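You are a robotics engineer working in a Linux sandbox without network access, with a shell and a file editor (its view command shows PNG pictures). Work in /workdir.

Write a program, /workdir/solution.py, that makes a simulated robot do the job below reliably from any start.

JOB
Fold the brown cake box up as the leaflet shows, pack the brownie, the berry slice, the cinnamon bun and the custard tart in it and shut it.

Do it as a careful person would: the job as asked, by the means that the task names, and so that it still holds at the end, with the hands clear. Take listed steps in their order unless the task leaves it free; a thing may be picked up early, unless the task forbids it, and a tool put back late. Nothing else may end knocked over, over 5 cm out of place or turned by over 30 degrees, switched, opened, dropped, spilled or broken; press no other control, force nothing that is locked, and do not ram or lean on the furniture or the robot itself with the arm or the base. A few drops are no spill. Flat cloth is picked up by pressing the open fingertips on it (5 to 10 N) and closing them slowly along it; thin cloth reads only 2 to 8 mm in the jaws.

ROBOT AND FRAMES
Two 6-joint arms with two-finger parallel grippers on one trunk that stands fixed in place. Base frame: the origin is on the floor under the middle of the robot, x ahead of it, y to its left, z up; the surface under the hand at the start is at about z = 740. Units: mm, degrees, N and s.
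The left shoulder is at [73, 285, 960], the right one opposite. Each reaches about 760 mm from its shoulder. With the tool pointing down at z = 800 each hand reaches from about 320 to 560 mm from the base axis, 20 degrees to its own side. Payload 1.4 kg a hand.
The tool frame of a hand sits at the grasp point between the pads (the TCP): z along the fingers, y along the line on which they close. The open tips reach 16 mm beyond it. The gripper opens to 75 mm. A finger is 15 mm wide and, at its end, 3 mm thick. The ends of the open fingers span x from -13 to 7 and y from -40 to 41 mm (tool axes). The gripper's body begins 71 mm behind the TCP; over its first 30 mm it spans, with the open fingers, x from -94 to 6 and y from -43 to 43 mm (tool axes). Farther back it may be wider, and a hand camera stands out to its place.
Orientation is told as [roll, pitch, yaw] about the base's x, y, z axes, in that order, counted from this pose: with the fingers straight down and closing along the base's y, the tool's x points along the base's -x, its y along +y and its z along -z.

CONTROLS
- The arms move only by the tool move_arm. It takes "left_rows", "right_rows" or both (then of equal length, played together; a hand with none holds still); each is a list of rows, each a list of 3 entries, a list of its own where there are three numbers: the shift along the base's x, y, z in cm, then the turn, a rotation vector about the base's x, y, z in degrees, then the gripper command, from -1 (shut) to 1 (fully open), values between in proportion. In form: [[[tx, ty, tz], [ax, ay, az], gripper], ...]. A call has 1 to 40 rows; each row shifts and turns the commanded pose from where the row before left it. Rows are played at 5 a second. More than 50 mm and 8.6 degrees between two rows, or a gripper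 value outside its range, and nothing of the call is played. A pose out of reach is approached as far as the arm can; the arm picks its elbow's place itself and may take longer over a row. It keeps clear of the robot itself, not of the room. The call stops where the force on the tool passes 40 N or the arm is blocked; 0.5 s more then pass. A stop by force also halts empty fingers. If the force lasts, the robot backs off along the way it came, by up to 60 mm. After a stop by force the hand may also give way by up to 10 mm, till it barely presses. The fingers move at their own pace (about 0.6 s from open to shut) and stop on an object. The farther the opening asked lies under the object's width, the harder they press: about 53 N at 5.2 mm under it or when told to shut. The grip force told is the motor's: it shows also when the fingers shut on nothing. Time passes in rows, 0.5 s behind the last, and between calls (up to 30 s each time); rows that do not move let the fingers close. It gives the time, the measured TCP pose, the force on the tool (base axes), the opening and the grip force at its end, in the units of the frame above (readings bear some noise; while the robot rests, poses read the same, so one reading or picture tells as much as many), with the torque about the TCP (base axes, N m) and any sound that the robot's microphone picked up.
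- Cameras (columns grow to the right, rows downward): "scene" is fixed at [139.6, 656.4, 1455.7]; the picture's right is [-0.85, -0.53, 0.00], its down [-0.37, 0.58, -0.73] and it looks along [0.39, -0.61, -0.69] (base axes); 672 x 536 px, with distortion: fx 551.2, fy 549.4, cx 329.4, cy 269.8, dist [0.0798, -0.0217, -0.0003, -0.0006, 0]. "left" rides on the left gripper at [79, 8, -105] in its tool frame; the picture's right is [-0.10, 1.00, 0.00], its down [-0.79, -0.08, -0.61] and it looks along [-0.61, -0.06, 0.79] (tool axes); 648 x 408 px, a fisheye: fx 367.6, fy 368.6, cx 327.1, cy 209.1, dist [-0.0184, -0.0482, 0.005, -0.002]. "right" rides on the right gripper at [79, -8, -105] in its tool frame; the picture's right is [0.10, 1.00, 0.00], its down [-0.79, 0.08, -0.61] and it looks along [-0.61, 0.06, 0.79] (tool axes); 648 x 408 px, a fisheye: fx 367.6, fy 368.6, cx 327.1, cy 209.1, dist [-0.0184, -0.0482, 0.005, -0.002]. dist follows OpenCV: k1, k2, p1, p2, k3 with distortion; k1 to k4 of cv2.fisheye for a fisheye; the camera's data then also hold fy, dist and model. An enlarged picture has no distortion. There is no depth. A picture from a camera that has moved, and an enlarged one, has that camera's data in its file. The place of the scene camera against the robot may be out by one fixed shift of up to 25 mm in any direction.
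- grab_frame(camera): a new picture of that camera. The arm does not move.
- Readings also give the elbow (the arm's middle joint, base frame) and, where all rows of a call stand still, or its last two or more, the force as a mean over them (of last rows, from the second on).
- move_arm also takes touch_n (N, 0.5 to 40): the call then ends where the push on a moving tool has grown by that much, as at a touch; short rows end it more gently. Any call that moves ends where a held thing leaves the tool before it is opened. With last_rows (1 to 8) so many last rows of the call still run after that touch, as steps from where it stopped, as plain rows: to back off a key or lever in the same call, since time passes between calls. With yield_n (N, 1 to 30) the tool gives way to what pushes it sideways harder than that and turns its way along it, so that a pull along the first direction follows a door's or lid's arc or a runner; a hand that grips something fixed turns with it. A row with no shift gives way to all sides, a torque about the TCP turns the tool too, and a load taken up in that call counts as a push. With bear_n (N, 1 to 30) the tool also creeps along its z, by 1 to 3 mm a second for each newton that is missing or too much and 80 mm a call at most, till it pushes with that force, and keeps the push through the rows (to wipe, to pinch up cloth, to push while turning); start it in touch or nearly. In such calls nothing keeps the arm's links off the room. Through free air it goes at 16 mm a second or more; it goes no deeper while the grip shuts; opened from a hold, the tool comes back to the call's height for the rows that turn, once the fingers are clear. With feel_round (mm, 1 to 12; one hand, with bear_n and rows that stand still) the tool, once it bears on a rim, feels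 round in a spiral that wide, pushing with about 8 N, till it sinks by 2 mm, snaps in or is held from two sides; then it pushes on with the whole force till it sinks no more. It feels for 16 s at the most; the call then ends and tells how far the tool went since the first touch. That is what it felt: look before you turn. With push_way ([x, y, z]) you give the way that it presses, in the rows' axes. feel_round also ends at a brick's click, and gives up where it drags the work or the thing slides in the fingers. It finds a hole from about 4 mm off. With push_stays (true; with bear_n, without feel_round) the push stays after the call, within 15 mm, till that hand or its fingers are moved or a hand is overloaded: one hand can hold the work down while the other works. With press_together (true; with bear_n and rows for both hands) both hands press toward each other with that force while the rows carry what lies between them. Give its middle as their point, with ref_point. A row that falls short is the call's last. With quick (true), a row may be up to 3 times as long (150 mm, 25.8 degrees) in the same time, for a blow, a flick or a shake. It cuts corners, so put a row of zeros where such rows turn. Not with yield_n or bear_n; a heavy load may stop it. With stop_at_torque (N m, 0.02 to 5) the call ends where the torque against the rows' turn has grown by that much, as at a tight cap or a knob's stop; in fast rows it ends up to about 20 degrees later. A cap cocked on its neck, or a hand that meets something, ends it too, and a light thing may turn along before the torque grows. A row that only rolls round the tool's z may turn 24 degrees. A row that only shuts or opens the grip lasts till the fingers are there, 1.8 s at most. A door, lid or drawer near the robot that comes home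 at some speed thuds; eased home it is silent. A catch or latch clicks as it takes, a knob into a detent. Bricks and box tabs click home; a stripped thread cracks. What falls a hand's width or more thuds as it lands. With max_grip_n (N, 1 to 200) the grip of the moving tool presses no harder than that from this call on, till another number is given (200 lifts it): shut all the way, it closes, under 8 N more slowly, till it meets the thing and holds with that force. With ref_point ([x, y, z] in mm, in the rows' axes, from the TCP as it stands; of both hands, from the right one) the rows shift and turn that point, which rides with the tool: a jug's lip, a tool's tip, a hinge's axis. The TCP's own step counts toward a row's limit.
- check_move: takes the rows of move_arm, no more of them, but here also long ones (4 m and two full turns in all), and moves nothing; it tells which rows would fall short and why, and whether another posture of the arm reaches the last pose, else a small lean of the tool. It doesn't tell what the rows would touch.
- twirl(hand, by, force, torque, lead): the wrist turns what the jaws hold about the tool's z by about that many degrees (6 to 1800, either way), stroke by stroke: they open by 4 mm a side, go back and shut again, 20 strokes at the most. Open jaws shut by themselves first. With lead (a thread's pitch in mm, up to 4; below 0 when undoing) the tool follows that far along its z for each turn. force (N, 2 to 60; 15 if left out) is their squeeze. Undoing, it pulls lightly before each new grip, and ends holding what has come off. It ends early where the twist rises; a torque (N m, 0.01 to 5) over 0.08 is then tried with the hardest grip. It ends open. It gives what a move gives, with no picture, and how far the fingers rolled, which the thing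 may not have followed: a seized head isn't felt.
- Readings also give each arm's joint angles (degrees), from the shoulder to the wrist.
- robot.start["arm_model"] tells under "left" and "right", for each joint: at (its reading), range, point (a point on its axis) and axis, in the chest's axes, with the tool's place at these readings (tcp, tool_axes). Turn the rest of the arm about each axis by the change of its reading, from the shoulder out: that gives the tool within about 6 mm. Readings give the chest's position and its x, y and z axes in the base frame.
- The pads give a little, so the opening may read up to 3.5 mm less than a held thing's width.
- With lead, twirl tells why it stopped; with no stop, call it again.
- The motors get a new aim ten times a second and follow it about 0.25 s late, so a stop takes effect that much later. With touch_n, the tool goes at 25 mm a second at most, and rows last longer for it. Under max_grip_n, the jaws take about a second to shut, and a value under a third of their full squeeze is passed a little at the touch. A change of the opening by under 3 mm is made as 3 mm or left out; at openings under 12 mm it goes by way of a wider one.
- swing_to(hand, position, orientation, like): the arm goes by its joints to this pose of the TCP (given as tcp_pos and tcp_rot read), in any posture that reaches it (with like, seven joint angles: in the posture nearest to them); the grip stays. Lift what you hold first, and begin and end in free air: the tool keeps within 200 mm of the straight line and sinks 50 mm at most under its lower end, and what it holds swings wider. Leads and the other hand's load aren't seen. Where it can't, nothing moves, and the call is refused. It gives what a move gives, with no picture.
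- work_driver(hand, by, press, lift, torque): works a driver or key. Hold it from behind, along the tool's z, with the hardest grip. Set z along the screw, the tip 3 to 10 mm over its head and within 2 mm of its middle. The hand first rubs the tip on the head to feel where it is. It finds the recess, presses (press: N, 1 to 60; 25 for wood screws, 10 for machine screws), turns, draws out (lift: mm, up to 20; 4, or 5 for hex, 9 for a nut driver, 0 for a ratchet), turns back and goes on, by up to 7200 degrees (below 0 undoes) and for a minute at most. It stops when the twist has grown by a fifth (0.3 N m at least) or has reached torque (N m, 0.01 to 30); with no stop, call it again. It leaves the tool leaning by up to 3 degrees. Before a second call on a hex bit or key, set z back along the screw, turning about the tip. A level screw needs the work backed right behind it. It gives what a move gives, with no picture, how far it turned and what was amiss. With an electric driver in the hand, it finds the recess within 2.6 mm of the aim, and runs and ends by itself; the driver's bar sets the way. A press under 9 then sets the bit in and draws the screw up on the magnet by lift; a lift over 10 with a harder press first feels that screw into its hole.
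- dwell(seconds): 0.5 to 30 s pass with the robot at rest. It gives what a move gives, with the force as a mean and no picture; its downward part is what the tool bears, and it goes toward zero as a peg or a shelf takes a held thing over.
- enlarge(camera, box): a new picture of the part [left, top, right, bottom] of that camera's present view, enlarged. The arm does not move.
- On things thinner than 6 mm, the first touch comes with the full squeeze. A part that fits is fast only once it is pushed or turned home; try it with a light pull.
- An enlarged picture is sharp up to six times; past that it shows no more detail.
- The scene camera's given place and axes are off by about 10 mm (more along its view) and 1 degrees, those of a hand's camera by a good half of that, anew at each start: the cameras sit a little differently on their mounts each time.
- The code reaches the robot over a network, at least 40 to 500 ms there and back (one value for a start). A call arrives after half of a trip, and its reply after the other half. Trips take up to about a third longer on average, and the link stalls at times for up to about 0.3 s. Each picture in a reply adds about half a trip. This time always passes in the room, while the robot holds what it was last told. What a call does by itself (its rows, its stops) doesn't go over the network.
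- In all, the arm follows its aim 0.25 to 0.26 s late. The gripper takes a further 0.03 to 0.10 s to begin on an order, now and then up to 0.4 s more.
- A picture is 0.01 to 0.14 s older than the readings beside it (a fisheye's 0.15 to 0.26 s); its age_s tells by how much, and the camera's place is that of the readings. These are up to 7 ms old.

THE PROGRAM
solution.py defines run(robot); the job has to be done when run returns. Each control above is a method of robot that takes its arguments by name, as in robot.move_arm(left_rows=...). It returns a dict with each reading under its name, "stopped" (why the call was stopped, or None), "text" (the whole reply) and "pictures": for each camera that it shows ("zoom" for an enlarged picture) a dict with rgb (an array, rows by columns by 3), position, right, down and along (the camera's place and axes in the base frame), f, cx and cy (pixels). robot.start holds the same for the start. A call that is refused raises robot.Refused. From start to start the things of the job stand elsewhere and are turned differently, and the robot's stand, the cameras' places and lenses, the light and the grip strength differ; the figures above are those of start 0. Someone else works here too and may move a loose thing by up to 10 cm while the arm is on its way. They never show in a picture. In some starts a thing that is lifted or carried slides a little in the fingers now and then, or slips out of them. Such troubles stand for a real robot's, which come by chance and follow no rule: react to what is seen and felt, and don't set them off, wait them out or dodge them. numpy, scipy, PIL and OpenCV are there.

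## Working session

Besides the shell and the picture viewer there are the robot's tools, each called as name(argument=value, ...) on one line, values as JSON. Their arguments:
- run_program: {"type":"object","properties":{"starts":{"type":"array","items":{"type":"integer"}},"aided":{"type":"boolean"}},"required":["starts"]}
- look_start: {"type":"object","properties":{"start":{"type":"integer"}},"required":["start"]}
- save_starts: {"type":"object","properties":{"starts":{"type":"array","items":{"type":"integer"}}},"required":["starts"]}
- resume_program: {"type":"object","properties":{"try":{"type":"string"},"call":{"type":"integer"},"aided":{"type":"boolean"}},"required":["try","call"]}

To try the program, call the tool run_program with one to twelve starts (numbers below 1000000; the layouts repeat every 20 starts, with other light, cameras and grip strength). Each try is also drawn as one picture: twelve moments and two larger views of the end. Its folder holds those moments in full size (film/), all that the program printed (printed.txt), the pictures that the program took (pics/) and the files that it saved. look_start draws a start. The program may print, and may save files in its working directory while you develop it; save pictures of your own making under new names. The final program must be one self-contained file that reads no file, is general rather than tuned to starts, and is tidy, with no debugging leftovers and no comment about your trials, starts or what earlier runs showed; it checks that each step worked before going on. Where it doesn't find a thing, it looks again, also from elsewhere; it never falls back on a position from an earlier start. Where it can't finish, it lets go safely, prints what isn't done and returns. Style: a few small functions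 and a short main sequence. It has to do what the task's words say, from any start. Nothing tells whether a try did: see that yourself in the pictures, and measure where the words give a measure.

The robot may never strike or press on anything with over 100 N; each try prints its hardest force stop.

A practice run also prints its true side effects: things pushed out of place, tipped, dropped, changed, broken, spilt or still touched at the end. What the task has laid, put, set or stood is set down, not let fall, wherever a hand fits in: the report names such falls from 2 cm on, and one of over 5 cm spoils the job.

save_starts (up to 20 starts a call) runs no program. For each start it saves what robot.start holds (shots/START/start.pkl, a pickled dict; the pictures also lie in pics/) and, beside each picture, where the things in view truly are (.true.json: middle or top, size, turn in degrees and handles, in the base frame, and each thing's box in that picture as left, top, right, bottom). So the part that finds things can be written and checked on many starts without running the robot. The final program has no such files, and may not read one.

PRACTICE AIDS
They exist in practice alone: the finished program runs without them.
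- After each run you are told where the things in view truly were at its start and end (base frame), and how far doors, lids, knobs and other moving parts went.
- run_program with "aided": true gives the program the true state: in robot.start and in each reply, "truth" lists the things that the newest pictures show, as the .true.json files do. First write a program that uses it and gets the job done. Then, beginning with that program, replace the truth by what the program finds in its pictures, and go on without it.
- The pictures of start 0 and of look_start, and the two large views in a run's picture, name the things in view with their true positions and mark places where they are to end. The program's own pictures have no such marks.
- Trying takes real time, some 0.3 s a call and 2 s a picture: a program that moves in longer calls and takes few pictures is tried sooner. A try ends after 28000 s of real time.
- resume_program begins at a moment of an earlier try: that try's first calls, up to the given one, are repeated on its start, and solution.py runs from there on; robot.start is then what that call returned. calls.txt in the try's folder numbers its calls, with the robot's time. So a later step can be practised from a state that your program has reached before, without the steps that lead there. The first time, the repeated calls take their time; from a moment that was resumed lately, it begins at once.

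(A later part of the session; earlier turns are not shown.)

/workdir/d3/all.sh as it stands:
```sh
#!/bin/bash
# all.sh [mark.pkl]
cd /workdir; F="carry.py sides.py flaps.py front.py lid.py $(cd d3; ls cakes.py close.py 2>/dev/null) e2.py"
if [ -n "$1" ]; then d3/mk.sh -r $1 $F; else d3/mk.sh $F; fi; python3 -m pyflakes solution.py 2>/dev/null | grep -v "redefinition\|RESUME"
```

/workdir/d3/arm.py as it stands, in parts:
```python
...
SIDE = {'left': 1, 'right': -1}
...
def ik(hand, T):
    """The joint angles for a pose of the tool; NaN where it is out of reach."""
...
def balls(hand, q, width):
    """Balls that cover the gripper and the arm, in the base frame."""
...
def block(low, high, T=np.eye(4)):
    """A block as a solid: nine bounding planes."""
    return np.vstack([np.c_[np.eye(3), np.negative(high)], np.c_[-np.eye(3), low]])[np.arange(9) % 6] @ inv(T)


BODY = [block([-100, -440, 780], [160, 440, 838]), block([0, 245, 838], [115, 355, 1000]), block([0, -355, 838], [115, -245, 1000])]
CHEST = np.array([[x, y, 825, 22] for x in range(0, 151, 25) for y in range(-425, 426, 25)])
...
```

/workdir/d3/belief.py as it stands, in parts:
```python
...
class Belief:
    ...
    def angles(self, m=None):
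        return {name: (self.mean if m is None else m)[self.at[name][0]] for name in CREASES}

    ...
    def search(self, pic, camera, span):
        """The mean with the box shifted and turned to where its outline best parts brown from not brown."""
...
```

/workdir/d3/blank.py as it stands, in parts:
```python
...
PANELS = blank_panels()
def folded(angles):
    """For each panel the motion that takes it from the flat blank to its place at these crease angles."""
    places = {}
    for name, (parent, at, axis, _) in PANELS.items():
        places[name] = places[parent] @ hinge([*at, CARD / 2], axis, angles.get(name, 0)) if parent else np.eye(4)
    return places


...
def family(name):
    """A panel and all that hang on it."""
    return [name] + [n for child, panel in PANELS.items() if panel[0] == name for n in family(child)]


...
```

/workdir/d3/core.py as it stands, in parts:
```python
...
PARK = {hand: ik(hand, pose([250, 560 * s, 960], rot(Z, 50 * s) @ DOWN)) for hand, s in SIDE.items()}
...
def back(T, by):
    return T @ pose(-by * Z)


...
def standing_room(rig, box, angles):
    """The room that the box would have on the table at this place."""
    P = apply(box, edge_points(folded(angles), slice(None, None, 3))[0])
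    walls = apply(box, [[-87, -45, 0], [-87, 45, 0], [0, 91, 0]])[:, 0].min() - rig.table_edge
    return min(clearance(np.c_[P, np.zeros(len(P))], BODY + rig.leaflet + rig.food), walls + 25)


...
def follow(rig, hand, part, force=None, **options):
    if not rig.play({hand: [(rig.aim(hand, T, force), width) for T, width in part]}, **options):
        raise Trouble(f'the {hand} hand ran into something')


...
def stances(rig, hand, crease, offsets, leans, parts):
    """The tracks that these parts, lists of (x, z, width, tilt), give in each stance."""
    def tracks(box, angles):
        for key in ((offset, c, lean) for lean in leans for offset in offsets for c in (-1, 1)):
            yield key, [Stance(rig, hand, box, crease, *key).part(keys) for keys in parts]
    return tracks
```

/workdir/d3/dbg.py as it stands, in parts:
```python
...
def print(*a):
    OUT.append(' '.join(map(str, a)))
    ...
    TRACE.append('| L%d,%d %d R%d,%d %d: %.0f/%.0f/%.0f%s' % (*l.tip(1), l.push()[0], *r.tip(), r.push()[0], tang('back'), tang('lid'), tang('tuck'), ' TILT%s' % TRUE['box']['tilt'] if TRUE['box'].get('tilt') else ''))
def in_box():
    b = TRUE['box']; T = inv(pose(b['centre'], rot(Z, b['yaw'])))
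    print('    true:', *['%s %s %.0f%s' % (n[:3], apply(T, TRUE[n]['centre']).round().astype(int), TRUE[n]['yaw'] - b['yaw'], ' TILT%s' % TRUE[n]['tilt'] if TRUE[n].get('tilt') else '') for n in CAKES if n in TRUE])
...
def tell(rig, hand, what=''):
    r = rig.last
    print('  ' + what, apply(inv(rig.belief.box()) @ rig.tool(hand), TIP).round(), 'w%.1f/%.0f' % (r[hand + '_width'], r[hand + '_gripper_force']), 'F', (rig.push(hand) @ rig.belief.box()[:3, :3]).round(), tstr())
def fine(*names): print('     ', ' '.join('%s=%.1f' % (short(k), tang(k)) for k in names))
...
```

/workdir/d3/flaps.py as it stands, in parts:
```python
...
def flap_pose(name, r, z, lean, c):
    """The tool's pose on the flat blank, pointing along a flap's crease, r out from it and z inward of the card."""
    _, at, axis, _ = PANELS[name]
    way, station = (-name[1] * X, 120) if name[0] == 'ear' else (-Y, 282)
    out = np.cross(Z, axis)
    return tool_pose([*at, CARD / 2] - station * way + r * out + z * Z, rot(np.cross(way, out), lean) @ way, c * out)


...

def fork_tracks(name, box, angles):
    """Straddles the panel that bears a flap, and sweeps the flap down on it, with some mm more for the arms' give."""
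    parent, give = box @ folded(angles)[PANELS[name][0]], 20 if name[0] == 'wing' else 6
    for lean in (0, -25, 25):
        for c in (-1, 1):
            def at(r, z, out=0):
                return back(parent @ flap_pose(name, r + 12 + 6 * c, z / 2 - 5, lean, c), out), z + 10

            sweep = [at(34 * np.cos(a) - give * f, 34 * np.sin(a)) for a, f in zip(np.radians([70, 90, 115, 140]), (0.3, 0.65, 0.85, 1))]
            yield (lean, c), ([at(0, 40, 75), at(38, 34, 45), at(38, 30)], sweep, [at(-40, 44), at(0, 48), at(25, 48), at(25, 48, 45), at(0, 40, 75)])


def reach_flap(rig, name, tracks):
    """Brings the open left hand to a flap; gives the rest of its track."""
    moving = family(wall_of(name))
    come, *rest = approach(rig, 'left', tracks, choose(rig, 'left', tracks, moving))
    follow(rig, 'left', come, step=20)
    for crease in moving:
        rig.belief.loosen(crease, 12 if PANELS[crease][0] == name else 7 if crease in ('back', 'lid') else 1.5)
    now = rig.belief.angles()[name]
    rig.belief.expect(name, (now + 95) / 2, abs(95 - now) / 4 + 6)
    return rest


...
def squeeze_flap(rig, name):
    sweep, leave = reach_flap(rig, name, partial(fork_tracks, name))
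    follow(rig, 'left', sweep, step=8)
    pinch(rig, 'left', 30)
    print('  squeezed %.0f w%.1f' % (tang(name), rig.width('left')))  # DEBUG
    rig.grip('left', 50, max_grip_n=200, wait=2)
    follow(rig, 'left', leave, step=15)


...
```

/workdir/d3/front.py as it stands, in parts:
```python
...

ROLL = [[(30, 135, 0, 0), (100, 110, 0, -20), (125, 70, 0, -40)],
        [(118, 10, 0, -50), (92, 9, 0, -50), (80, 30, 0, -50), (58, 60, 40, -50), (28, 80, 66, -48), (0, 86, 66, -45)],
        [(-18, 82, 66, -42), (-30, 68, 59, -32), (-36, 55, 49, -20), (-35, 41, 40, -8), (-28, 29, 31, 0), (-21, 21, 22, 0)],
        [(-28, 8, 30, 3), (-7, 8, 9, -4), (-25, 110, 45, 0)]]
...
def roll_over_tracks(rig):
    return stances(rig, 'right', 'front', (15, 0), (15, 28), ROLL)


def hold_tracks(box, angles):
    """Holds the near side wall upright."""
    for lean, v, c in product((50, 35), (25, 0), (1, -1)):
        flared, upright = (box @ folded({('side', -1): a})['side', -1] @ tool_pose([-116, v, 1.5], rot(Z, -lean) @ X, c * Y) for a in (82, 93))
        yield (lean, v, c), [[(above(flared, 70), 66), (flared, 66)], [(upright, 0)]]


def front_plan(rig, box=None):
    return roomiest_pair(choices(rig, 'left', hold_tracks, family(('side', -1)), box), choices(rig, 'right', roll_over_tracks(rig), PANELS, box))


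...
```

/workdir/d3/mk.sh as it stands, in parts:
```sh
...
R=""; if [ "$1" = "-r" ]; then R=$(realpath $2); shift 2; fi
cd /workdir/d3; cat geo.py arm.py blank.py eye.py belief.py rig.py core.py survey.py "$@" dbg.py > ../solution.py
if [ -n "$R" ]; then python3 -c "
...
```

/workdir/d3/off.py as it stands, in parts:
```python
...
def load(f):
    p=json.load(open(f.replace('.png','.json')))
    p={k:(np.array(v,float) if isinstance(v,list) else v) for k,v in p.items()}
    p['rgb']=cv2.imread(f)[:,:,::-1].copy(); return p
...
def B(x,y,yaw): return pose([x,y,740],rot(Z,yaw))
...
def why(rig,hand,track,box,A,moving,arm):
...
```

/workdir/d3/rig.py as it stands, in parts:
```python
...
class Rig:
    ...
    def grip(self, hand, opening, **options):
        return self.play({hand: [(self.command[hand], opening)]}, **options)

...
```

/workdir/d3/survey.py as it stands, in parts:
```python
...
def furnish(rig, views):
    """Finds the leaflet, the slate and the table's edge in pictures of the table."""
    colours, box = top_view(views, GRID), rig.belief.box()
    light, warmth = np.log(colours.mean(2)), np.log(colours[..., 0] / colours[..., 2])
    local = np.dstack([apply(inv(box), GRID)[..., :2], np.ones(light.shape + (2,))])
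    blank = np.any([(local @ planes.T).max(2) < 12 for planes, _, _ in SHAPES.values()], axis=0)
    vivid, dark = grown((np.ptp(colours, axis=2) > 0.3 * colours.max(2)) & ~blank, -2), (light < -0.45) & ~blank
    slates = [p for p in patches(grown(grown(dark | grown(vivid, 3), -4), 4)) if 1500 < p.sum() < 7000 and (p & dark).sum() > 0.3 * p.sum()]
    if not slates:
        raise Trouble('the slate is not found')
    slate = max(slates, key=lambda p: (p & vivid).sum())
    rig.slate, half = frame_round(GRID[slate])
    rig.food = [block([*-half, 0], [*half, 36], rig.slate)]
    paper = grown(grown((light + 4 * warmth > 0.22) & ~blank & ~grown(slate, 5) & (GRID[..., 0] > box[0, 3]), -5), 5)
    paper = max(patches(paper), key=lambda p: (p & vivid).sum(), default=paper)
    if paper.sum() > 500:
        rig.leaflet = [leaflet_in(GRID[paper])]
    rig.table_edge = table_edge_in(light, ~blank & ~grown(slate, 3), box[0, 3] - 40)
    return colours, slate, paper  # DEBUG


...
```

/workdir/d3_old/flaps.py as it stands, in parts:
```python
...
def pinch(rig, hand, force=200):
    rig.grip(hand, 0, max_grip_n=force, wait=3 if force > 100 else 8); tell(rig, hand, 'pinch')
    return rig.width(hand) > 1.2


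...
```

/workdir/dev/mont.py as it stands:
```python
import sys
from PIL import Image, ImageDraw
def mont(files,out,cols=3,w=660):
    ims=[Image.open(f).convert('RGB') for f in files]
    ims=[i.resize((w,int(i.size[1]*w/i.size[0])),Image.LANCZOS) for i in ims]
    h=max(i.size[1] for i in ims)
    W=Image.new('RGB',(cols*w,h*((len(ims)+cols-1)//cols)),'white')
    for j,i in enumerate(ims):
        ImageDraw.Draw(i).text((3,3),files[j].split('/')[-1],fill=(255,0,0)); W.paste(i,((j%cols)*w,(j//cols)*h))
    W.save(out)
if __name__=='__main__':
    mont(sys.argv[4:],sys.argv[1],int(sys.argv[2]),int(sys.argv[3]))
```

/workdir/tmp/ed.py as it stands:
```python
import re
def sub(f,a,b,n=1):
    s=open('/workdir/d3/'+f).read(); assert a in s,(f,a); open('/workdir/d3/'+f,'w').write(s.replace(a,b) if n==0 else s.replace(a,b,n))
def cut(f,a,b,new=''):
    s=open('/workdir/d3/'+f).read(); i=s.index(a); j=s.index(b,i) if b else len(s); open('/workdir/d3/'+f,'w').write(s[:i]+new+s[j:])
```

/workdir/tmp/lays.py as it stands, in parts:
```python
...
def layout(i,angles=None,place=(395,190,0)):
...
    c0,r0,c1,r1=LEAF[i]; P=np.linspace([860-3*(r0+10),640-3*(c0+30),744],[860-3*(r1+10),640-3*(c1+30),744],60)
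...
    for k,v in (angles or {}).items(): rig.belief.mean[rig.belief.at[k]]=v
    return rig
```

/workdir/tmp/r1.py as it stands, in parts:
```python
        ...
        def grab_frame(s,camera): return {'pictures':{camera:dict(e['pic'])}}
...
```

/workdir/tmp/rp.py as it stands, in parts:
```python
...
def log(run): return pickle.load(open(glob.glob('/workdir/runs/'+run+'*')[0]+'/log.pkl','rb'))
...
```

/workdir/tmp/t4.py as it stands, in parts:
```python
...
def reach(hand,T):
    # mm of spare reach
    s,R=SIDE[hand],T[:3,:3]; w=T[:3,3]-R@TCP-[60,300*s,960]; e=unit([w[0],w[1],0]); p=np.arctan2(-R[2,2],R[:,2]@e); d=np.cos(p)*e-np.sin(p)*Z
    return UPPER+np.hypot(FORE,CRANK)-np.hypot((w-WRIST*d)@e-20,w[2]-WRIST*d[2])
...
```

```bash
cd /workdir; S="front wall,wall top,inner wall,left side,right side,left front ear,right front ear"; python3 tmp/t3.py 083_start51 805 870 right "'floor'" "$S" | cut -c1-150| tail -27 | head -24; echo; python3 tmp/t3.py 083_start42 615 650 right "'floor'" "$S" | cut -c1-150 | tail -22
```

```text
328 822 [  22 -219   73] [  22 -219   73] w0 F [ 3  0 -1] [15, 1, 1, 92, 87, 88, 86] [397.0, 195.0] 21.0 
329 look right (np.int64(86), np.int64(94)) [1. 1.]
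330 825 [  23 -212   11] [  23 -212   11] w0 F [2 0 0] [15, 1, 1, 92, 87, 88, 86] [397.0, 195.0] 21.0 
331 826 [  22 -186   11] [  22 -186   11] w0 F [0 1 1] [15, 1, 1, 92, 87, 88, 86] [397.0, 195.0] 21.0 
332 828 [  24 -177   28] [  24 -177   28] w0 F [0 2 1] [22, 2, 1, 92, 87, 88, 86] [397.0, 195.0] 21.0 
333 830 [  24 -155   58] [  24 -180   28] w40 F [-2  1  3] [39, 6, 5, 92, 87, 88, 86] [397.0, 195.0] 21.0 
334 831 [  24 -121   81] [  23 -165   32] w66 F [-1  3  0] [66, 6, 6, 92, 87, 89, 87] [397.0, 195.0] 21.0 
335 833 [ 20 -88  89] [  21 -135   42] w66 F [1 2 0] [89, 6, 5, 92, 87, 90, 90] [397.0, 195.0] 21.0 
336 835 [ 21 -75  84] [  20 -124   40] w66 F [ 1  5 -3] [91, 20, 12, 92, 87, 90, 90] [397.0, 195.0] 21.0 
337 837 [ 20 -62  69] [  20 -111   38] w58 F [ 5  5 -3] [91, 58, 12, 92, 87, 90, 92] [397.0, 195.0] 21.0 
338 838 [ 22 -51  61] [ 22 -96  44] w49 F [ 3  4 -5] [90, 68, 23, 92, 87, 90, 93] [397.0, 195.0] 21.0 
339 840 [ 24 -50  47] [ 23 -89  40] w39 F [ 4  3 -5] [90, 70, 46, 92, 87, 90, 93] [397.0, 195.0] 21.0 
340 842 [ 26 -60  34] [ 25 -91  33] w31 F [-2 -2 -5] [90, 71, 72, 92, 87, 90, 92] [397.0, 195.0] 21.0 
341 844 [ 25 -70  25] [ 25 -91  25] w21 F [ 0  0 -4] [90, 71, 91, 92, 88, 90, 91] [397.0, 195.0] 21.0 
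342 846 [ 24 -61  10] [ 24 -91  12] w30 F [-1  0 -2] [88, 69, 88, 92, 88, 90, 90] [397.0, 195.0] 21.0 
343 848 [ 25 -66  11] [ 25 -91  11] w24 F [-3 -3  0] [90, 68, 94, 92, 88, 90, 91] [398.0, 195.0] 21.0 
344 850 [ 25 -70  11] [ 25 -91  10] w20 F [-2 -1 -1] [90, 69, 98, 92, 88, 90, 91] [398.0, 195.0] 21.0 
345 851 [ 25 -75  11] [ 25 -91  10] w16 F [-2 -1 -1] [89, 69, 103, 92, 88, 90, 90] [398.0, 195.0] 21.0 
346 852 [ 25 -80  11] [ 25 -90  10] w10 F [-3 -3  0] [90, 69, 109, 92, 88, 90, 90] [398.0, 195.0] 21.0 
347 854 [ 23 -83  11] [ 23 -92  10] w9 F [1 0 0] [90, 70, 111, 92, 88, 90, 90] [398.0, 193.0] 20.0 
348 856 [ 22 -82  11] [ 22 -90  11] w8 F [-5 -3 -2] [90, 70, 110, 92, 88, 90, 90] [398.0, 193.0] 20.0 
349 860 [ 21 -84   7] [ 21 -92   7] w9 F [ -1  -1 -13] [90, 69, 111, 92, 88, 90, 90] [397.0, 193.0] 20.0 
350 862 [ 21 -83   7] [ 21 -92   8] w9 F [  1  -1 -11] [90, 69, 111, 92, 88, 90, 90] [397.0, 193.0] 20.0 
351 865 [ 22 -64 109] [  22 -109  109] w45 F [0 1 0] [52, 39, 66, 92, 88, 88, 87] [397.0, 193.0] 20.0 

322 621 [ 19 -60  68] [  19 -110   37] w59 F [ 0  3 -3] [91, 60, 12, 91, 86, 93, 94] [383.0, 167.0] 5.0 
323 622 [ 20 -52  56] [ 20 -97  39] w48 F [ 1  1 -4] [91, 84, 10, 91, 88, 92, 96] [383.0, 167.0] 5.0 
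324 624 [ 21 -51  43] [ 21 -91  36] w40 F [ 2  4 -5] [90, 98, 15, 91, 91, 90, 93] [383.0, 167.0] 5.0 
325 625 [ 22 -60  31] [ 22 -91  31] w31 F [ 0  1 -2] [90, 98, 42, 91, 91, 90, 92] [383.0, 167.0] 5.0 
326 626 [ 22 -61  29] [ 22 -91  28] w31 F [-3 -3 -4] [90, 98, 45, 91, 91, 90, 91] [383.0, 167.0] 5.0 
327 627 [ 22 -70  25] [ 22 -92  25] w22 F [ -2  -2 -12] [90, 98, 59, 91, 91, 90, 91] [383.0, 167.0] 5.0 
328 629 [ 22 -61  10] [ 22 -91  11] w30 F [ 0  1 -4] [90, 98, 58, 91, 90, 90, 90] [383.0, 167.0] 5.0 
329 630 [ 24 -67  10] [ 24 -92  10] w25 F [-2 -4 -1] [89, 86, 77, 91, 89, 90, 90] [383.0, 167.0] 5.0 
330 632 [ 24 -72  10] [ 24 -91   9] w20 F [-2 -2 -2] [89, 80, 87, 91, 89, 90, 90] [383.0, 167.0] 5.0 
331 633 [ 23 -76  10] [ 23 -92   9] w16 F [3 2 0] [89, 74, 98, 91, 89, 90, 90] [383.0, 167.0] 5.0 
332 634 [ 22 -81  10] [ 22 -94   9] w13 F [2 0 0] [90, 70, 109, 91, 89, 90, 90] [383.0, 166.0] 5.0 
333 635 [ 21 -83  10] [ 21 -93   9] w10 F [2 1 0] [90, 70, 109, 91, 89, 90, 90] [383.0, 166.0] 5.0 
334 636 [ 21 -84   9] [ 21 -93   9] w8 F [ 3  2 -1] [90, 75, 105, 91, 89, 90, 90] [384.0, 165.0] 5.0 
335 638 [ 20 -85   6] [ 20 -94   6] w9 F [  0  -1 -15] [90, 76, 105, 91, 89, 90, 90] [384.0, 165.0] 5.0 
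336 640 [ 20 -84   7] [ 20 -93   7] w9 F [  3   2 -11] [90, 77, 103, 91, 89, 90, 90] [384.0, 165.0] 5.0 
337 642 [ 22 -68 109] [  22 -113  109] w45 F [2 3 0] [90, 78, 101, 91, 89, 90, 90] [384.0, 166.0] 5.0 
338 644 [ 20 -88  86] [ 20 -88  86] w0 F [ 0  0 -1] [90, 78, 101, 91, 89, 90, 90] [384.0, 166.0] 5.0 
339 645 [ 23 -85  62] [ 23 -85  62] w0 F [-2 -1  0] [90, 78, 100, 91, 89, 90, 90] [384.0, 166.0] 5.0 
340 645 [ 21 -84  61] [ 21 -84  61] w0 F [-3 -2 -4] [90, 80, 98, 91, 89, 90, 90] [384.0, 166.0] 5.0 
341 646 [ 21 -85  61] [ 21 -85  61] w0 F [0 1 0] [90, 80, 98, 91, 89, 90, 90] [384.0, 166.0] 5.0 
342 647 [ 22 -85  63] [ 22 -85  63] w0 F [3 3 0] [90, 80, 98, 91, 89, 90, 90] [384.0, 166.0] 5.0 
343 648 [ 20 -87  97] [ 20 -87  97] w0 F [0 0 1] [90, 80, 98, 91, 89, 90, 90] [384.0, 166.0] 5.0 
```

```bash
cd /workdir; python3 - <<'E'
exec(open('tmp/ed.py').read())
sub('flaps.py', """    follow(rig, 'left', sweep, step=8)
    pinch(rig, 'left', 30)
""", """    for stop in sweep:  # DEBUG
        snap(rig, name, 'lid', 'tuck', 'back')  # DEBUG
        follow(rig, 'left', [stop], step=8)  # DEBUG
    snap(rig, name, 'lid', 'tuck', 'back'); raise ValueError  # DEBUG
    follow(rig, 'left', sweep, step=8)
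    pinch(rig, 'left', 30)
""")
sub('dbg.py', "def in_box():", """def snap(rig, *names):
    rig.robot.grab_frame(camera='left'); rig.robot.grab_frame(camera='scene'); rig.robot.enlarge(camera='scene', box=[190, 30, 390, 190]); fine(*names); tell(rig, 'left')
def in_box():""")
E
d3/all.sh runs/083_start42/mark_e.pkl; cat d3/off.py | head -50; cat tmp/lays.py
```

```text
import json,pickle,os,sys,time
_d='/workdir/d3'
for _f in os.environ.get('MODS','geo').split(): exec(open(f'{_d}/{_f}.py').read())
np.set_printoptions(precision=2,suppress=True,linewidth=170)
def load(f):
    p=json.load(open(f.replace('.png','.json')))
    p={k:(np.array(v,float) if isinstance(v,list) else v) for k,v in p.items()}
    p['rgb']=cv2.imread(f)[:,:,::-1].copy(); return p
def save(f,rgb): cv2.imwrite(f,np.ascontiguousarray(rgb[:,:,::-1]))
def start(i):
    s=pickle.load(open(f'/workdir/shots/{i}/start.pkl','rb')); th={}
    for c in('scene','left','right'):
        for x in json.load(open(f'/workdir/shots/{i}/pics/000_{c}.true.json'))['things']: th[x['name'].replace('brown cake box','').strip()]=x
    return s,th
def sheet(ims,cols,f,scale=1):
    ims=[cv2.resize(i,None,fx=scale,fy=scale,interpolation=cv2.INTER_AREA) if scale!=1 else i for i in ims]
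    h=max(i.shape[0] for i in ims);w=max(i.shape[1] for i in ims)
    W=np.full((h*((len(ims)+cols-1)//cols),w*cols,3),255,np.uint8)
    for k,i in enumerate(ims): W[k//cols*h:k//cols*h+i.shape[0],k%cols*w:k%cols*w+i.shape[1]]=i if i.ndim==3 else i[...,None]
    save(f,W)
def dots(im,uv,col=(0,255,255),r=1):
    for p in uv:
        if np.all(np.abs(p)<5000): cv2.circle(im,tuple((p*8).astype(int).tolist()),int(r*8),col,-1,cv2.LINE_AA,3)
    return im
def tool_of(r,h): return pose(r[h+'_tcp_pos'],Rotation.from_euler('xyz',r[h+'_tcp_rot'],degrees=True).as_matrix()@DOWN)
class Fake:
    def __init__(s): s.leaflet,s.food,s.cakes,s.table_edge,s.busy,s.belief,s.slate=[],[],{},0,set(),Belief(),None
    def width(s,h): return 0
def B(x,y,yaw): return pose([x,y,740],rot(Z,yaw))
def angs(**k):
    a={n:0 for n in CREASES}
    for n in CREASES:
        for key,v in k.items():
            if key in (n, n[0]): a[n]=v
    return a
def why(rig,hand,track,box,A,moving,arm):
    worst={}
    for i,part in enumerate(track):
        for j,(T,w) in enumerate(part):
            q=ik(hand,T)
            if np.isnan(q[0]): worst['reach']=(-99,i,j); continue
            b=balls(hand,q,w); palm=b[:-11][b[:-11,3]>12]; m=np.minimum(q-LOW,HIGH-q)
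            d={'j%d'%(k+1):3*m[k] for k in range(6)}
            d.update(elbow=2*(q[2]-30),body=clearance(b[:-3],BODY+rig.leaflet+rig.food),card=3*clearance(b,cards(box,A,moving if i else ())),arm=gap(b,arm)-35,own=gap(palm,b[-3:]),table=(palm[:,2]-palm[:,3]).min()-TABLE+10)
            for k,v in d.items():
                if v<worst.get(k,(30,))[0]: worst[k]=(v,i,j)
    return ' '.join('%s %.0f@%d.%d'%(k,*v) for k,v in sorted(worst.items(),key=lambda x:x[1][0])[:3])

def said(*a): pass
LEAF={0:(42,64,182,96),1:(40,72,175,57),2:(50,64,186,19),3:(70,80,212,80),4:(11,111,153,91),5:(33,46,170,47),6:(63,89,208,96),7:(46,47,182,71),8:(58,26,197,25),9:(60,67,202,68),10:(82,60,218,42),11:(75,75,207,70),12:(26,49,166,32),13:(30,37,168,24),14:(87,66,225,54),15:(35,51,180,66),16:(65,63,208,93),17:(22,48,162,71),18:(35,67,178,97),19:(54,52,195,38)}
SLATE={0:(428,-240,-63),1:(512,-220,28),2:(638,-179,-12),3:(439,-311,-51),4:(459,-143,-6),5:(523,-130,-37),6:(413,-87,69),7:(489,-270,1),8:(527,-206,-10),9:(377,-296,-62),10:(563,-266,-25),11:(298,-213,135),12:(462,-183,83),13:(573,-135,176),14:(670,-370,20),15:(554,-164,0),16:(354,-290,11),17:(491,-104,-5),18:(512,-209,20),19:(632,-164,8)}
EDGE=[191,224,280,125,152,287,170,227,275,200,230,140,250,290,200,235,190,227,190,290]
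def layout(i,angles=None,place=(395,190,0)):
    rig=Fake(); rig.table_edge=EDGE[i]; rig.slate=B(*SLATE[i]); rig.food=[block([-90,-98,0],[90,98,36],rig.slate)]
    c0,r0,c1,r1=LEAF[i]; P=np.linspace([860-3*(r0+10),640-3*(c0+30),744],[860-3*(r1+10),640-3*(c1+30),744],60)
    rig.leaflet.append(leaflet_in(P)); rig.belief.mean[rig.belief.at['box']]=[*place[:2],740,0,0,place[2]]
    for k,v in (angles or {}).items(): rig.belief.mean[rig.belief.at[k]]=v
    return rigresume at call 380
```

```bash
cd /workdir; cat > tmp/b1.py <<'E'
import os; os.environ['MODS']='geo arm blank eye belief rig core survey'
exec(open('/workdir/tmp/rp.py').read().split("if __name__")[0])
for f in sorted(glob.glob('/workdir/runs/0[78]*/log.pkl')):
    low={}
    for k,e in enumerate(pickle.load(open(f,'rb'))):
        r=e['r']
        if not e.get('cmd'): continue
        for hand in SIDE:
            q=ik(hand,e['cmd'][hand])
            if np.isnan(q[0]): continue
            b=balls(hand,q,r[hand+'_width']); d=(np.reshape(BODY,(-1,9,4))@np.c_[b[:-3,:3],np.ones(len(b)-3)].T).max(1)-b[:-3,3]
            j,i=np.unravel_index(d.argmin(),d.shape)
            if re.search(hand+r" hand out of reach[^\n]*robot's body",r['text']): print(f[14:25],k,hand,'BODY %.0f'%d.min(),j,i-len(b),b[i].round(),re.search(r'short by [\d.]+',r['text'])[0])
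            elif d.min()<low.get(hand,(99,))[0]: low[hand]=(round(d.min()),int(j),int(i-len(b)))
    if low and min(v[0] for v in low.values())<22: print(f[14:25],low)
E
python3 tmp/b1.py
```

```text
070_start0/ {'left': (6, 0, -14)}
070_start11 115 left BODY -2 0 -14 [180. 106. 825.  22.] short by 5.0
070_start11 116 left BODY -4 0 -14 [178. 107. 823.  22.] short by 3.0
070_start11 {'left': (-5, 0, -14)}
070_start5/ {'left': (16, 0, -35)}
072_start24 {'left': (7, 0, -9)}
074_start25 {'left': (68, 0, -22), 'right': (13, 0, -14)}
075_start25 {'left': (36, 1, -35), 'right': (10, 0, -14)}
083_start40 {'left': (18, 0, -24), 'right': (19, 0, -14)}
083_start46 365 left BODY -2 0 -35 [174. 300. 818.  16.] short by 18.0
083_start46 382 left BODY 3 0 -35 [179. 278. 818.  16.] short by 12.0
083_start46 399 left BODY 3 0 -35 [179. 274. 818.  16.] short by 11.0
083_start46 {'left': (3, 0, -32)}
083_start54 {'left': (23, 0, -14), 'right': (13, 0, -14)}
083_start57 297 right BODY 2 0 -14 [184. -89. 810.  22.] short by 8.0
083_start57 {'left': (13, 0, -23), 'right': (7, 0, -14)}
```

```bash
cd /workdir; cat > tmp/s1.py <<'E'
import os; os.environ['MODS']='geo arm blank eye belief rig core survey'
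exec(open('/workdir/tmp/rp.py').read().split("if __name__")[0])
for run in sys.argv[1:]:
    last={}
    for k,e in enumerate(log(run)):
        tr={t['name']:t for t in e['r'].get('truth') or []}
        for n in ('serving slate','leaflet'):
            if n in tr:
                c=(tr[n]['centre'][:2],tr[n]['yaw'])
                if n in last and c!=last[n][0]: print(run,n,k,'%.0f'%last[n][1],'%.0f'%e['r']['clock'],last[n][0],c,tr.get('brown cake box',{}).get('centre'),tr.get('brown cake box',{}).get('yaw'))
                last[n]=c,e['r']['clock']
E
python3 tmp/s1.py 083_start46 083_start57 083_start40 083_start51 | head -20; head -30 runs/083_start46/trace.txt | cut -c1-150
```

```text
083_start57 serving slate 518 671 1163 ([481.0, -93.0], -98.0) ([476.0, -99.0], -95.0) [345.0, 185.0, 741.0] -13.0
083_start40 leaflet 102 14 268 ([690.0, 186.0], -104.0) ([693.0, 185.0], -104.0) [358.0, 173.0, 742.0] -37.0
== mark a call 0 0s T[374 293 741 -22.0 ]
edge 179.0 slate [406.4 -82.5  68.2] 1 (np.True_, np.True_, np.True_, np.False_, np.True_) B[368 298 740.9 -21.7 ]
  place room 23 [395. 265.   0.]
  place room 15 [375.  265.  -21.7]
  room 33 (90, 0)
     
  room 36 (0, -1, 10)
  bite 0: 28 41 15
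     side+=16/15 
  bite 15: 41 54 59
     side+=29/27 
  bite 27: 54 70 76
     side+=37/37 
  bite 37: 69 84 94 105 112 119
     side+=62/61 
  bite 62: 89 104 112 117 121 125 129
     side+=72/72 
  place room 10 [435. 240.  -8.]
  place room 12 [375.  265.  -21.4]
  room 13 (0, -1)
  rolled 147 w4.4 [  2.  -2. -25.]
     side+=83/83 ear+-=-12/-12 ear++=-12/-12 
  place room 10 [435. 240.  -8.]
  room 8 (0, 1, 25, 1)
     
  room 19 (0, -1)
  rolled 149 w3.6 [ -0.  -2. -22.]
     side+=87/87 ear+-=-16/-15 ear++=-15/-15 
  place room 11 [395. 265.   0.]
  room 22 (-20, 1, -25, -1)
```

```bash
cd /workdir; cat > tmp/o5.py <<'E'
import os; os.environ['MODS']='geo arm blank eye belief rig core survey carry sides flaps front'
exec(open('/workdir/d3/off.py').read()); exec(open('/workdir/tmp/lays.py').read())
BODY[:] = [block([-100, -440, 770], [172, 440, 850]), block([0, 240, 838], [122, 360, 1000]), block([0, -360, 838], [122, -240, 1000])]
A={('side',-1):73,('side',1):87,'front':17,**{('ear',s,t):87 for s in (-1,1) for t in (-1,1)}}
for i in map(int,sys.argv[1:]):
    rig=layout(i,A); rig.food=[block([-88,-98,0],[88,98,9],rig.slate),block([-76,-80,0],[76,80,35],rig.slate)]; res=[]
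    for x,y,yaw in product(range(330,471,28),range(150,301,30),range(-45,36,10)):
        box=B(x,y,yaw); s=standing_room(rig,box,rig.belief.angles())
        if s>5: res.append((round(min(s,front_plan(rig,box)[0])),x,y,yaw))
    print(i,sorted(res)[::-1][:9],flush=True)
E
(python3 tmp/o5.py 6 4 12 > tmp/o5a.txt 2>&1 &) ; (python3 tmp/o5.py 17 5 11 > tmp/o5b.txt 2>&1 &)
```

```text
(no output)
```

resume_program(try="runs/083_start42", call=380, aided=true)

```text
start 42: the program ran to its end; ended at 796 s after 37 calls; force stops 0; side effects: cake box front is still touched; cake box inner is still touched; cake box flap is still touched; cake box left dust is still touched; picture: runs/084_start42/film.png
truly, at the start (base frame, mm): brown cake box middle [469.0, 113.0, 741.0], turned 15.0 degrees; brownie middle [667.0, -244.0, 759.0], turned 168.0 degrees; brown cake box inside top [469.0, 115.0, 743.0], turned 15.0 degrees; berry slice middle [581.0, -223.0, 759.0], turned 162.0 degrees; cinnamon bun middle [690.0, -153.0, 761.0], turned -175.0 degrees; custard tart middle [604.0, -133.0, 759.0], turned 165.0 degrees; brown cake box left front ear middle [392.0, -30.0, 741.0], turned to -0.0 degrees (shut 90.0, open 0.0); brown cake box left side middle [361.0, 84.0, 741.0], turned to 0.0 degrees (shut 90.0, open 0.0); brown cake box inner wall middle [515.0, -55.0, 741.0], turned to 0.0 degrees (shut 90.0, open 0.0); brown cake box left back ear middle [331.0, 196.0, 741.0], turned to 0.0 degrees (shut 90.0, open 0.0); brown cake box wall top middle [508.0, -28.0, 741.0], turned to -0.0 degrees (shut 90.0, open 0.0); brown cake box front wall middle [500.0, 0.0, 741.0], turned to -0.0 degrees (shut 90.0, open 0.0); brown cake box back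 wall middle [439.0, 226.0, 741.0], turned to -0.0 degrees (shut 90.0, open 0.0); serving slate middle [635.0, -188.0, 744.0], turned 165.0 degrees; brown cake box left lid wing middle [310.0, 311.0, 741.0], turned to 0.0 degrees (shut 90.0, open 0.0); brown cake box right front ear middle [608.0, 29.0, 741.0], turned to -0.0 degrees (shut 90.0, open 0.0)
truly, at the end (base frame, mm): brown cake box middle [473.0, 156.0, 741.0], turned -7.0 degrees; brownie middle [667.0, -244.0, 759.0], turned 168.0 degrees; brown cake box inside top [473.0, 157.0, 743.0], turned -7.0 degrees; berry slice middle [581.0, -223.0, 759.0], turned 162.0 degrees; cinnamon bun middle [690.0, -153.0, 761.0], turned -175.0 degrees; custard tart middle [604.0, -133.0, 759.0], turned 165.0 degrees; brown cake box inner wall middle [462.0, 71.0, 768.0], turned to 95.0 degrees (shut 90.0, open 0.0); brown cake box front wall middle [461.0, 65.0, 767.0], turned to 90.5 degrees (shut 90.0, open 0.0); brown cake box wall top middle [462.0, 69.0, 793.0], turned to 85.6 degrees (shut 90.0, open 0.0); brown cake box left front ear middle [405.0, 75.0, 767.0], turned to 89.9 degrees (shut 90.0, open 0.0); brown cake box left lid wing middle [410.0, 316.0, 851.0], turned to 88.4 degrees (shut 90.0, open 0.0); brown cake box lid flap middle [499.0, 363.0, 940.0], turned to -12.6 degrees (shut 90.0, open 0.0); brown cake box left side middle [387.0, 166.0, 767.0], turned to 90.5 degrees (shut 90.0, open 0.0); brown cake box lid middle [494.0, 323.0, 841.0], turned to 49.6 degrees (shut 90.0, open 0.0); brown cake box right side middle [559.0, 145.0, 767.0], turned to 89.0 degrees (shut 90.0, open 0.0); brown cake box left back ear middle [427.0, 251.0, 767.0], turned to 89.4 degrees (shut 90.0, open 0.0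)
truly, parts that move: brown cake box left front ear turns from 90 (shut) to 0 (open) degrees: -0 at the start, -0 to 165 on the way, 89.9 at the end; brown cake box left side turns from 90 (shut) to 0 (open) degrees: 0 at the start, 0 to 131.6 on the way, 90.5 at the end; brown cake box inner wall turns from 90 (shut) to 0 (open) degrees: 0 at the start, 0 to 108.8 on the way, 95 at the end; brown cake box left back ear turns from 90 (shut) to 0 (open) degrees: 0 at the start, 0 to 166.3 on the way, 89.4 at the end; brown cake box wall top turns from 90 (shut) to 0 (open) degrees: -0 at the start, -0 to 98.3 on the way, 85.6 at the end; brown cake box front wall turns from 90 (shut) to 0 (open) degrees: -0 at the start, -0 to 90.7 on the way, 90.5 at the end; brown cake box back wall turns from 90 (shut) to 0 (open) degrees: -0 at the start, -1.9 to 87.4 on the way, 36.2 at the end; brown cake box left lid wing turns from 90 (shut) to 0 (open) degrees: 0 at the start, 0 to 128.3 on the way, 88.4 at the end
e 734s | 0 retries CRASH ValueError() [('fold_lid_flaps', 1512), ('until', 1042), ('fold_wing', 1485), ('squeeze_flap', 1293)] T[473 156 741 -7.0 ]
```

```bash
cd /workdir; cat runs/084_start42/trace.txt | cut -c1-170; ls runs/084_start42/pics | grep png | tr '\n' ' '; cat tmp/o5a.txt tmp/o5b.txt
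```

```text
== mark e call 380 734s T[395 117 741 5.0 inner=98 front=90 rim=83 ear--=90 ear+-=90 side-=91 side+=89 lid=50 ear-+=90 back=87 ear++=89]
  place room 8 [450. 170.   0.]
  room 11 (135, 12, -15, 0, 1)
  rolled 128 w3.7 [-3. -4. -1.]
     front=89/90 rim=83/85 inner=98/96 back=32/36 lid=40/39 tuck=0/-14 side-=89/91 ear--=90/90 ear-+=89/90 wing-=65/66 side+=89/89 ear+-=90/90 ear++=89/89 
  room 48 (-25, 1)
      wing-=65.7 lid=39.2 tuck=-14.1 back=36.2
   [-137.  169.  165.] w40.0/0 F [-1. -1.  0.] T[460 161 741 -2.0 inner=96 rim=85 wing-=66 tuck=-14 lid=39 back=36]
      wing-=71.2 lid=39.2 tuck=-14.1 back=36.2
   [-107.  169.  164.] w42.9/0 F [2. 0. 0.] T[460 161 741 -2.0 wing-=71]
      wing-=83.3 lid=44.9 tuck=-14.8 back=36.2
   [-95. 168. 162.] w42.9/0 F [ 6. -0. -1.] T[462 161 741 -3.0 wing-=83 lid=45]
      wing-=86.6 lid=47.9 tuck=-14.7 back=36.2
   [-79. 169. 160.] w40.0/0 F [ 5. -1. -0.] T[468 158 741 -5.0 wing-=87 lid=48]
      wing-=88.4 lid=49.6 tuck=-12.6 back=36.2
   [-68. 172. 159.] w31.8/0 F [7. 1. 0.] T[473 156 741 -7.0 ]
CRASH ValueError() [('fold_lid_flaps', 1512), ('until', 1042), ('fold_wing', 1485), ('squeeze_flap', 1293)] T[473 156 741 -7.0 ]
430_left.png 437_left.png 446_left.png 448_left.png 450_left.png 451_scene.png 452_zoom.png 454_left.png 455_scene.png 456_zoom.png 458_left.png 459_scene.png 460_zoom.png 462_left.png 463_scene.png 464_zoom.png 466_left.png 467_scene.png 468_zoom.png Traceback (most recent call last):
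  File "/workdir/tmp/o5.py", line 9, in <module>
    if s>5: res.append((round(min(s,front_plan(rig,box)[0])),x,y,yaw))
                        ~~~~~^^^^^^^^^^^^^^^^^^^^^^^^^^^^^^^
OverflowError: cannot convert float infinity to integer
Traceback (most recent call last):
  File "/workdir/tmp/o5.py", line 9, in <module>
    if s>5: res.append((round(min(s,front_plan(rig,box)[0])),x,y,yaw))
                        ~~~~~^^^^^^^^^^^^^^^^^^^^^^^^^^^^^^^
OverflowError: cannot convert float infinity to integer
```

```bash
cd /workdir; sed -i 's/round(min(s,front_plan(rig,box)\[0\]))/round(max(-99,min(s,front_plan(rig,box)[0])))/' tmp/o5.py; (python3 tmp/o5.py 6 4 12 > tmp/o5a.txt 2>&1 &) ; (python3 tmp/o5.py 17 5 11 > tmp/o5b.txt 2>&1 &); P=runs/084_start42/pics; python3 dev/mont.py tmp/x/m.png 3 520 $P/450_left.png $P/458_left.png $P/466_left.png $P/452_zoom.png $P/460_zoom.png $P/468_zoom.png
```

```text
(no output)
```

View /workdir/tmp/x/m.png

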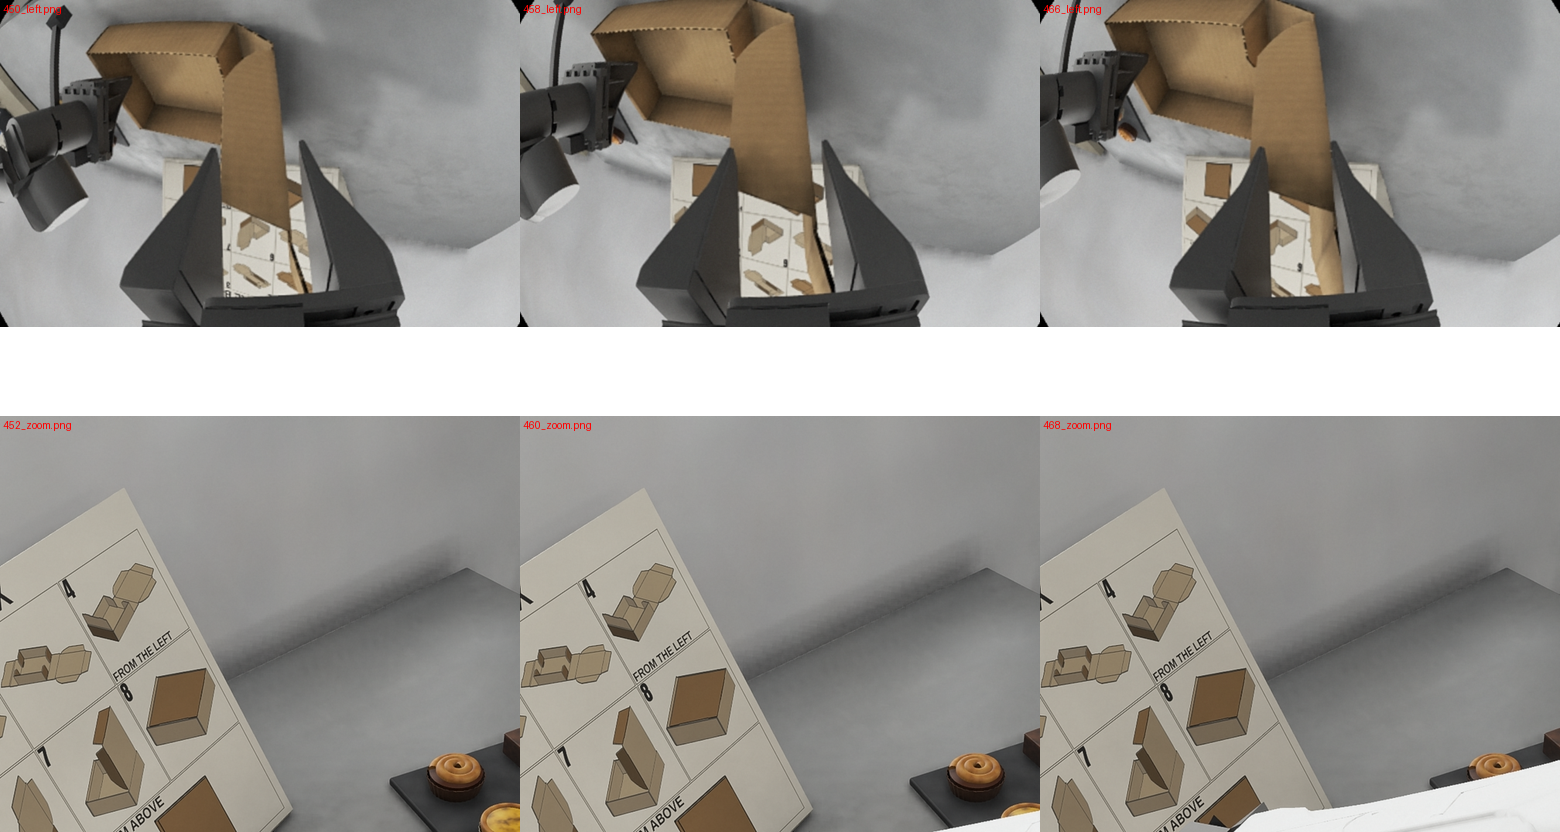

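```bash
cd /workdir; python3 - <<'E'
exec(open('tmp/ed.py').read())
sub('flaps.py', """    for stop in sweep:  # DEBUG
        snap(rig, name, 'lid', 'tuck', 'back')  # DEBUG
        follow(rig, 'left', [stop], step=8)  # DEBUG
    snap(rig, name, 'lid', 'tuck', 'back'); raise ValueError  # DEBUG
""", "")
s=open('d3/flaps.py').read()
a=s.index('def fork_tracks'); b=s.index('def reach_flap')
s=s[:a]+'''def fork_tracks(name, box, angles):
    """Straddles the lid, clear of the tuck, and sweeps a wing down on it, going on for the arms' give."""
    for lean, c in product((0, -25, 25), (-1, 1)):
        def at(r, inside, outside, out=0):
            return back(box @ folded(angles)['lid'] @ flap_pose(name, r + 6 * c, (inside - outside) / 2, lean, c), out), inside + outside

        yield (lean, c), ([at(12, 40, 28, 75), at(50, 34, 28, 45), at(50, 30, 28)], [at(18, 32, 28), at(-1, 34, 26), at(-19, 31, 16), at(-34, 22, 11)],
                          [at(-28, 44, 20), at(12, 48, 20), at(37, 48, 20), at(37, 48, 20, 45), at(12, 40, 28, 75)])


'''+s[b:]
open('d3/flaps.py','w').write(s)
sub('flaps.py', "12 if PANELS[crease][0] == name else 7 if crease in ('back', 'lid') else 1.5)", "12 if PANELS[crease][0] == name else {'back': 7, 'lid': 7, 'tuck': 4.5}.get(crease, 1.5))")
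sub('flaps.py', "rig.grip('left', 50, max_grip_n=200, wait=2)", "rig.grip('left', leave[0][1], max_grip_n=200, wait=2)")
E
cat tmp/o5a.txt tmp/o5b.txt
```

```text
6 [(-7, 358, 240, 25), (-9, 330, 240, -5), (-10, 358, 240, 15), (-10, 330, 240, 15), (-11, 330, 210, 5), (-12, 330, 240, 5), (-13, 358, 240, 5), (-13, 358, 240, -5), (-14, 330, 210, -25)]
4 [(5, 330, 180, -5), (5, 330, 150, -5), (3, 358, 240, 5), (2, 330, 210, -5), (-2, 358, 210, 5), (-3, 358, 180, 5), (-3, 358, 150, 5), (-4, 330, 210, 5), (-4, 330, 180, 5)]
12 [(12, 358, 240, 15), (9, 358, 150, -5), (8, 358, 180, -5), (7, 386, 180, -15), (7, 386, 150, -15), (5, 330, 180, -5), (5, 330, 150, -5), (4, 414, 150, -25), (4, 358, 240, 5)]
17 [(6, 386, 180, -15), (6, 358, 180, 5), (5, 358, 210, 5), (5, 330, 180, -5), (5, 330, 150, -5), (4, 358, 240, 5), (4, 358, 210, -5), (4, 358, 180, -15), (2, 330, 210, -5)]
5 [(11, 386, 180, -15), (11, 386, 150, -5), (10, 386, 180, -5), (7, 414, 150, -15), (7, 386, 150, -15), (5, 442, 150, -15), (5, 386, 210, 5), (5, 358, 240, 5), (5, 358, 210, 5)]
11 [(19, 470, 150, 5), (19, 442, 150, 15), (19, 414, 180, 15), (19, 386, 210, 15), (15, 414, 150, 25), (15, 358, 210, 5), (13, 442, 180, 15), (13, 442, 180, 5), (13, 414, 210, 15)]
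```

```bash
cd /workdir; python3 - <<'E'
exec(open('tmp/ed.py').read())
sub('arm.py', "BODY = [block([-100, -440, 780], [160, 440, 838]), block([0, 245, 838], [115, 355, 1000]), block([0, -355, 838], [115, -245, 1000])]",
 "BODY = [block([-100, -440, 772], [170, 440, 846]), block([0, 240, 838], [120, 360, 1000]), block([0, -360, 838], [120, -240, 1000])]")
sub('survey.py', "rig.food = [block([*-half, 0], [*half, 36], rig.slate)]", "rig.food = [block([*-half, 0], [*half, 9], rig.slate), block([*(12 - half), 0], [*(half - 12), 35], rig.slate)]")
s=open('tmp/lays.py').read().replace("rig.food=[block([-90,-98,0],[90,98,36],rig.slate)]","rig.food=[block([-88,-98,0],[88,98,9],rig.slate),block([-76,-86,0],[76,86,35],rig.slate)]")
open('tmp/lays.py','w').write(s)
E
cat > tmp/o6.py <<'E'
import os; os.environ['MODS']='geo arm blank eye belief rig core survey carry sides flaps front'
exec(open('/workdir/d3/off.py').read()); exec(open('/workdir/tmp/lays.py').read())
A={('side',-1):73,('side',1):87,'front':17,**{('ear',s,t):87 for s in (-1,1) for t in (-1,1)}}
ROLL[0][:]=[(30,135,0,0),(100,110,0,-20),(120,70,0,-32)]; ROLL[1][:3]=[(114,10,0,-35),(93,9,0,-35),(82,30,0,-42)]
for i in (6,4,17):
    rig=layout(i,A); a=rig.belief.angles()
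    for p in ((370,170,5),(370,215,-10),(370,240,0),(400,220,-25),(350,240,-10)):
        box=B(*p); r=front_plan(rig,box); print(i,p,'stand %.0f room %.0f'%(standing_room(rig,box,a),r[0]),r[1:],end=' ')
        if r[1]:
            tl=dict(hold_tracks(box,a))[r[1]]; tr=dict(roll_over_tracks(rig)(box,a))[r[2]]
            print('L',why(rig,'left',tl,box,a,family(('side',-1)),balls('right',PARK['right'],0)),'R',why(rig,'right',tr,box,a,PANELS,balls('left',ik('left',tl[1][0][0]),0)))
        else: print()
E
python3 tmp/o6.py
```

```text
6 (370, 170, 5) stand -4 room -21 ((50, 25, 1), (0, -1, 15)) L  R body -21@1.1
6 (370, 215, -10) stand 4 room -9 ((35, 0, -1), (15, -1, 28)) L card -9@0.1 R arm -8@3.0 body -7@1.0 elbow 26@3.0
6 (370, 240, 0) stand 22 room -13 ((35, 25, -1), (0, -1, 28)) L card -13@0.1 R body -9@1.0 arm 1@3.0 elbow 6@3.0
6 (400, 220, -25) stand -31 room -inf (None, None) 
6 (350, 240, -10) stand 20 room -13 ((35, 25, -1), (0, -1, 28)) L card -13@0.1 R arm -10@3.0 body -7@1.0 elbow 4@3.0
4 (370, 170, 5) stand 22 room -8 ((50, 25, 1), (0, -1, 28)) L  R body -8@1.0 arm 15@3.0
4 (370, 215, -10) stand -44 room -9 ((35, 0, -1), (15, -1, 28)) L card -9@0.1 R arm -8@3.0 body 25@1.0 elbow 26@3.0
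4 (370, 240, 0) stand -3 room -13 ((35, 25, -1), (0, -1, 28)) L card -13@0.1 R arm 1@3.0 elbow 6@3.0 body 26@1.0
4 (400, 220, -25) stand -73 room -inf (None, None) 
4 (350, 240, -10) stand -27 room -13 ((35, 25, -1), (0, -1, 28)) L card -13@0.1 R arm -10@3.0 body -7@1.0 elbow 4@3.0
17 (370, 170, 5) stand -4 room 7 ((50, 25, 1), (0, -1, 28)) L  R body 7@1.0 arm 15@3.0
17 (370, 215, -10) stand 21 room -9 ((35, 0, -1), (15, -1, 28)) L card -9@0.1 R arm -8@3.0 elbow 26@3.0 body 28@0.2
17 (370, 240, 0) stand 41 room -13 ((35, 25, -1), (0, -1, 28)) L card -13@0.1 R arm 1@3.0 elbow 6@3.0 body 30@1.0
17 (400, 220, -25) stand 21 room -inf (None, None) 
17 (350, 240, -10) stand 32 room -13 ((35, 25, -1), (0, -1, 28)) L card -13@0.1 R arm -10@3.0 body -7@1.0 elbow 4@3.0
```

```bash
cd /workdir; python3 - <<'E'
exec(open('tmp/ed.py').read())
sub('front.py', """ROLL = [[(30, 135, 0, 0), (100, 110, 0, -20), (125, 70, 0, -40)],
        [(118, 10, 0, -50), (92, 9, 0, -50), (80, 30, 0, -50),""", """ROLL = [[(30, 135, 0, 0), (100, 110, 0, -20), (128, 70, 0, -32)],
        [(116, 20, 0, -35), (96, 10, 0, -35), (82, 30, 0, -42),""")
sub('front.py', "stances(rig, 'right', 'front', (15, 0), (15, 28), ROLL)", "stances(rig, 'right', 'front', (15, 0, 32), (15, 28), ROLL)")
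E
sed -i 's/^BODY\[:\].*//; s/; rig.food=\[block.*rig.slate)\]; res/; res/' tmp/o5.py; sed -i 's/range(150,301,30),range(-45,36,10)/range(165,286,24),range(-25,36,10)/; s/range(330,471,28)/range(330,431,20)/' tmp/o5.py; (python3 tmp/o5.py 6 4 12 > tmp/o5a.txt 2>&1 &) ; python3 tmp/o5.py 17 5 ; sleep 20; cat tmp/o5a.txt
```

```text
17 [(19, 350, 189, -15), (15, 370, 189, -15), (14, 350, 213, 5), (13, 350, 165, -15), (11, 370, 237, 15), (11, 350, 237, 5), (10, 350, 189, 5), (9, 350, 189, -5), (7, 370, 213, 5)]
5 [(26, 390, 165, -5), (22, 390, 165, -15), (21, 410, 189, -5), (21, 390, 189, -5), (20, 410, 165, -5), (19, 390, 189, 5), (18, 390, 165, 5), (17, 410, 189, 5), (17, 390, 213, 5)]
6 [(6, 350, 237, 15), (5, 370, 237, 15), (1, 370, 237, 5), (1, 350, 237, 25), (1, 350, 237, 5), (-2, 370, 237, 25), (-2, 330, 237, 5), (-7, 330, 237, 15), (-8, 350, 237, 35)]
4 [(16, 390, 213, 15), (14, 370, 213, 15), (13, 370, 237, 15), (11, 390, 189, 15), (11, 370, 213, 5), (11, 370, 189, 15), (11, 350, 237, 5), (11, 350, 213, 5), (10, 410, 189, 15)]
12 [(23, 350, 165, -5), (21, 370, 189, 5), (20, 370, 213, 5), (20, 350, 165, -15), (19, 370, 213, 15), (19, 350, 189, -5), (19, 350, 189, -15), (17, 410, 189, 5), (17, 410, 189, -5)]
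```

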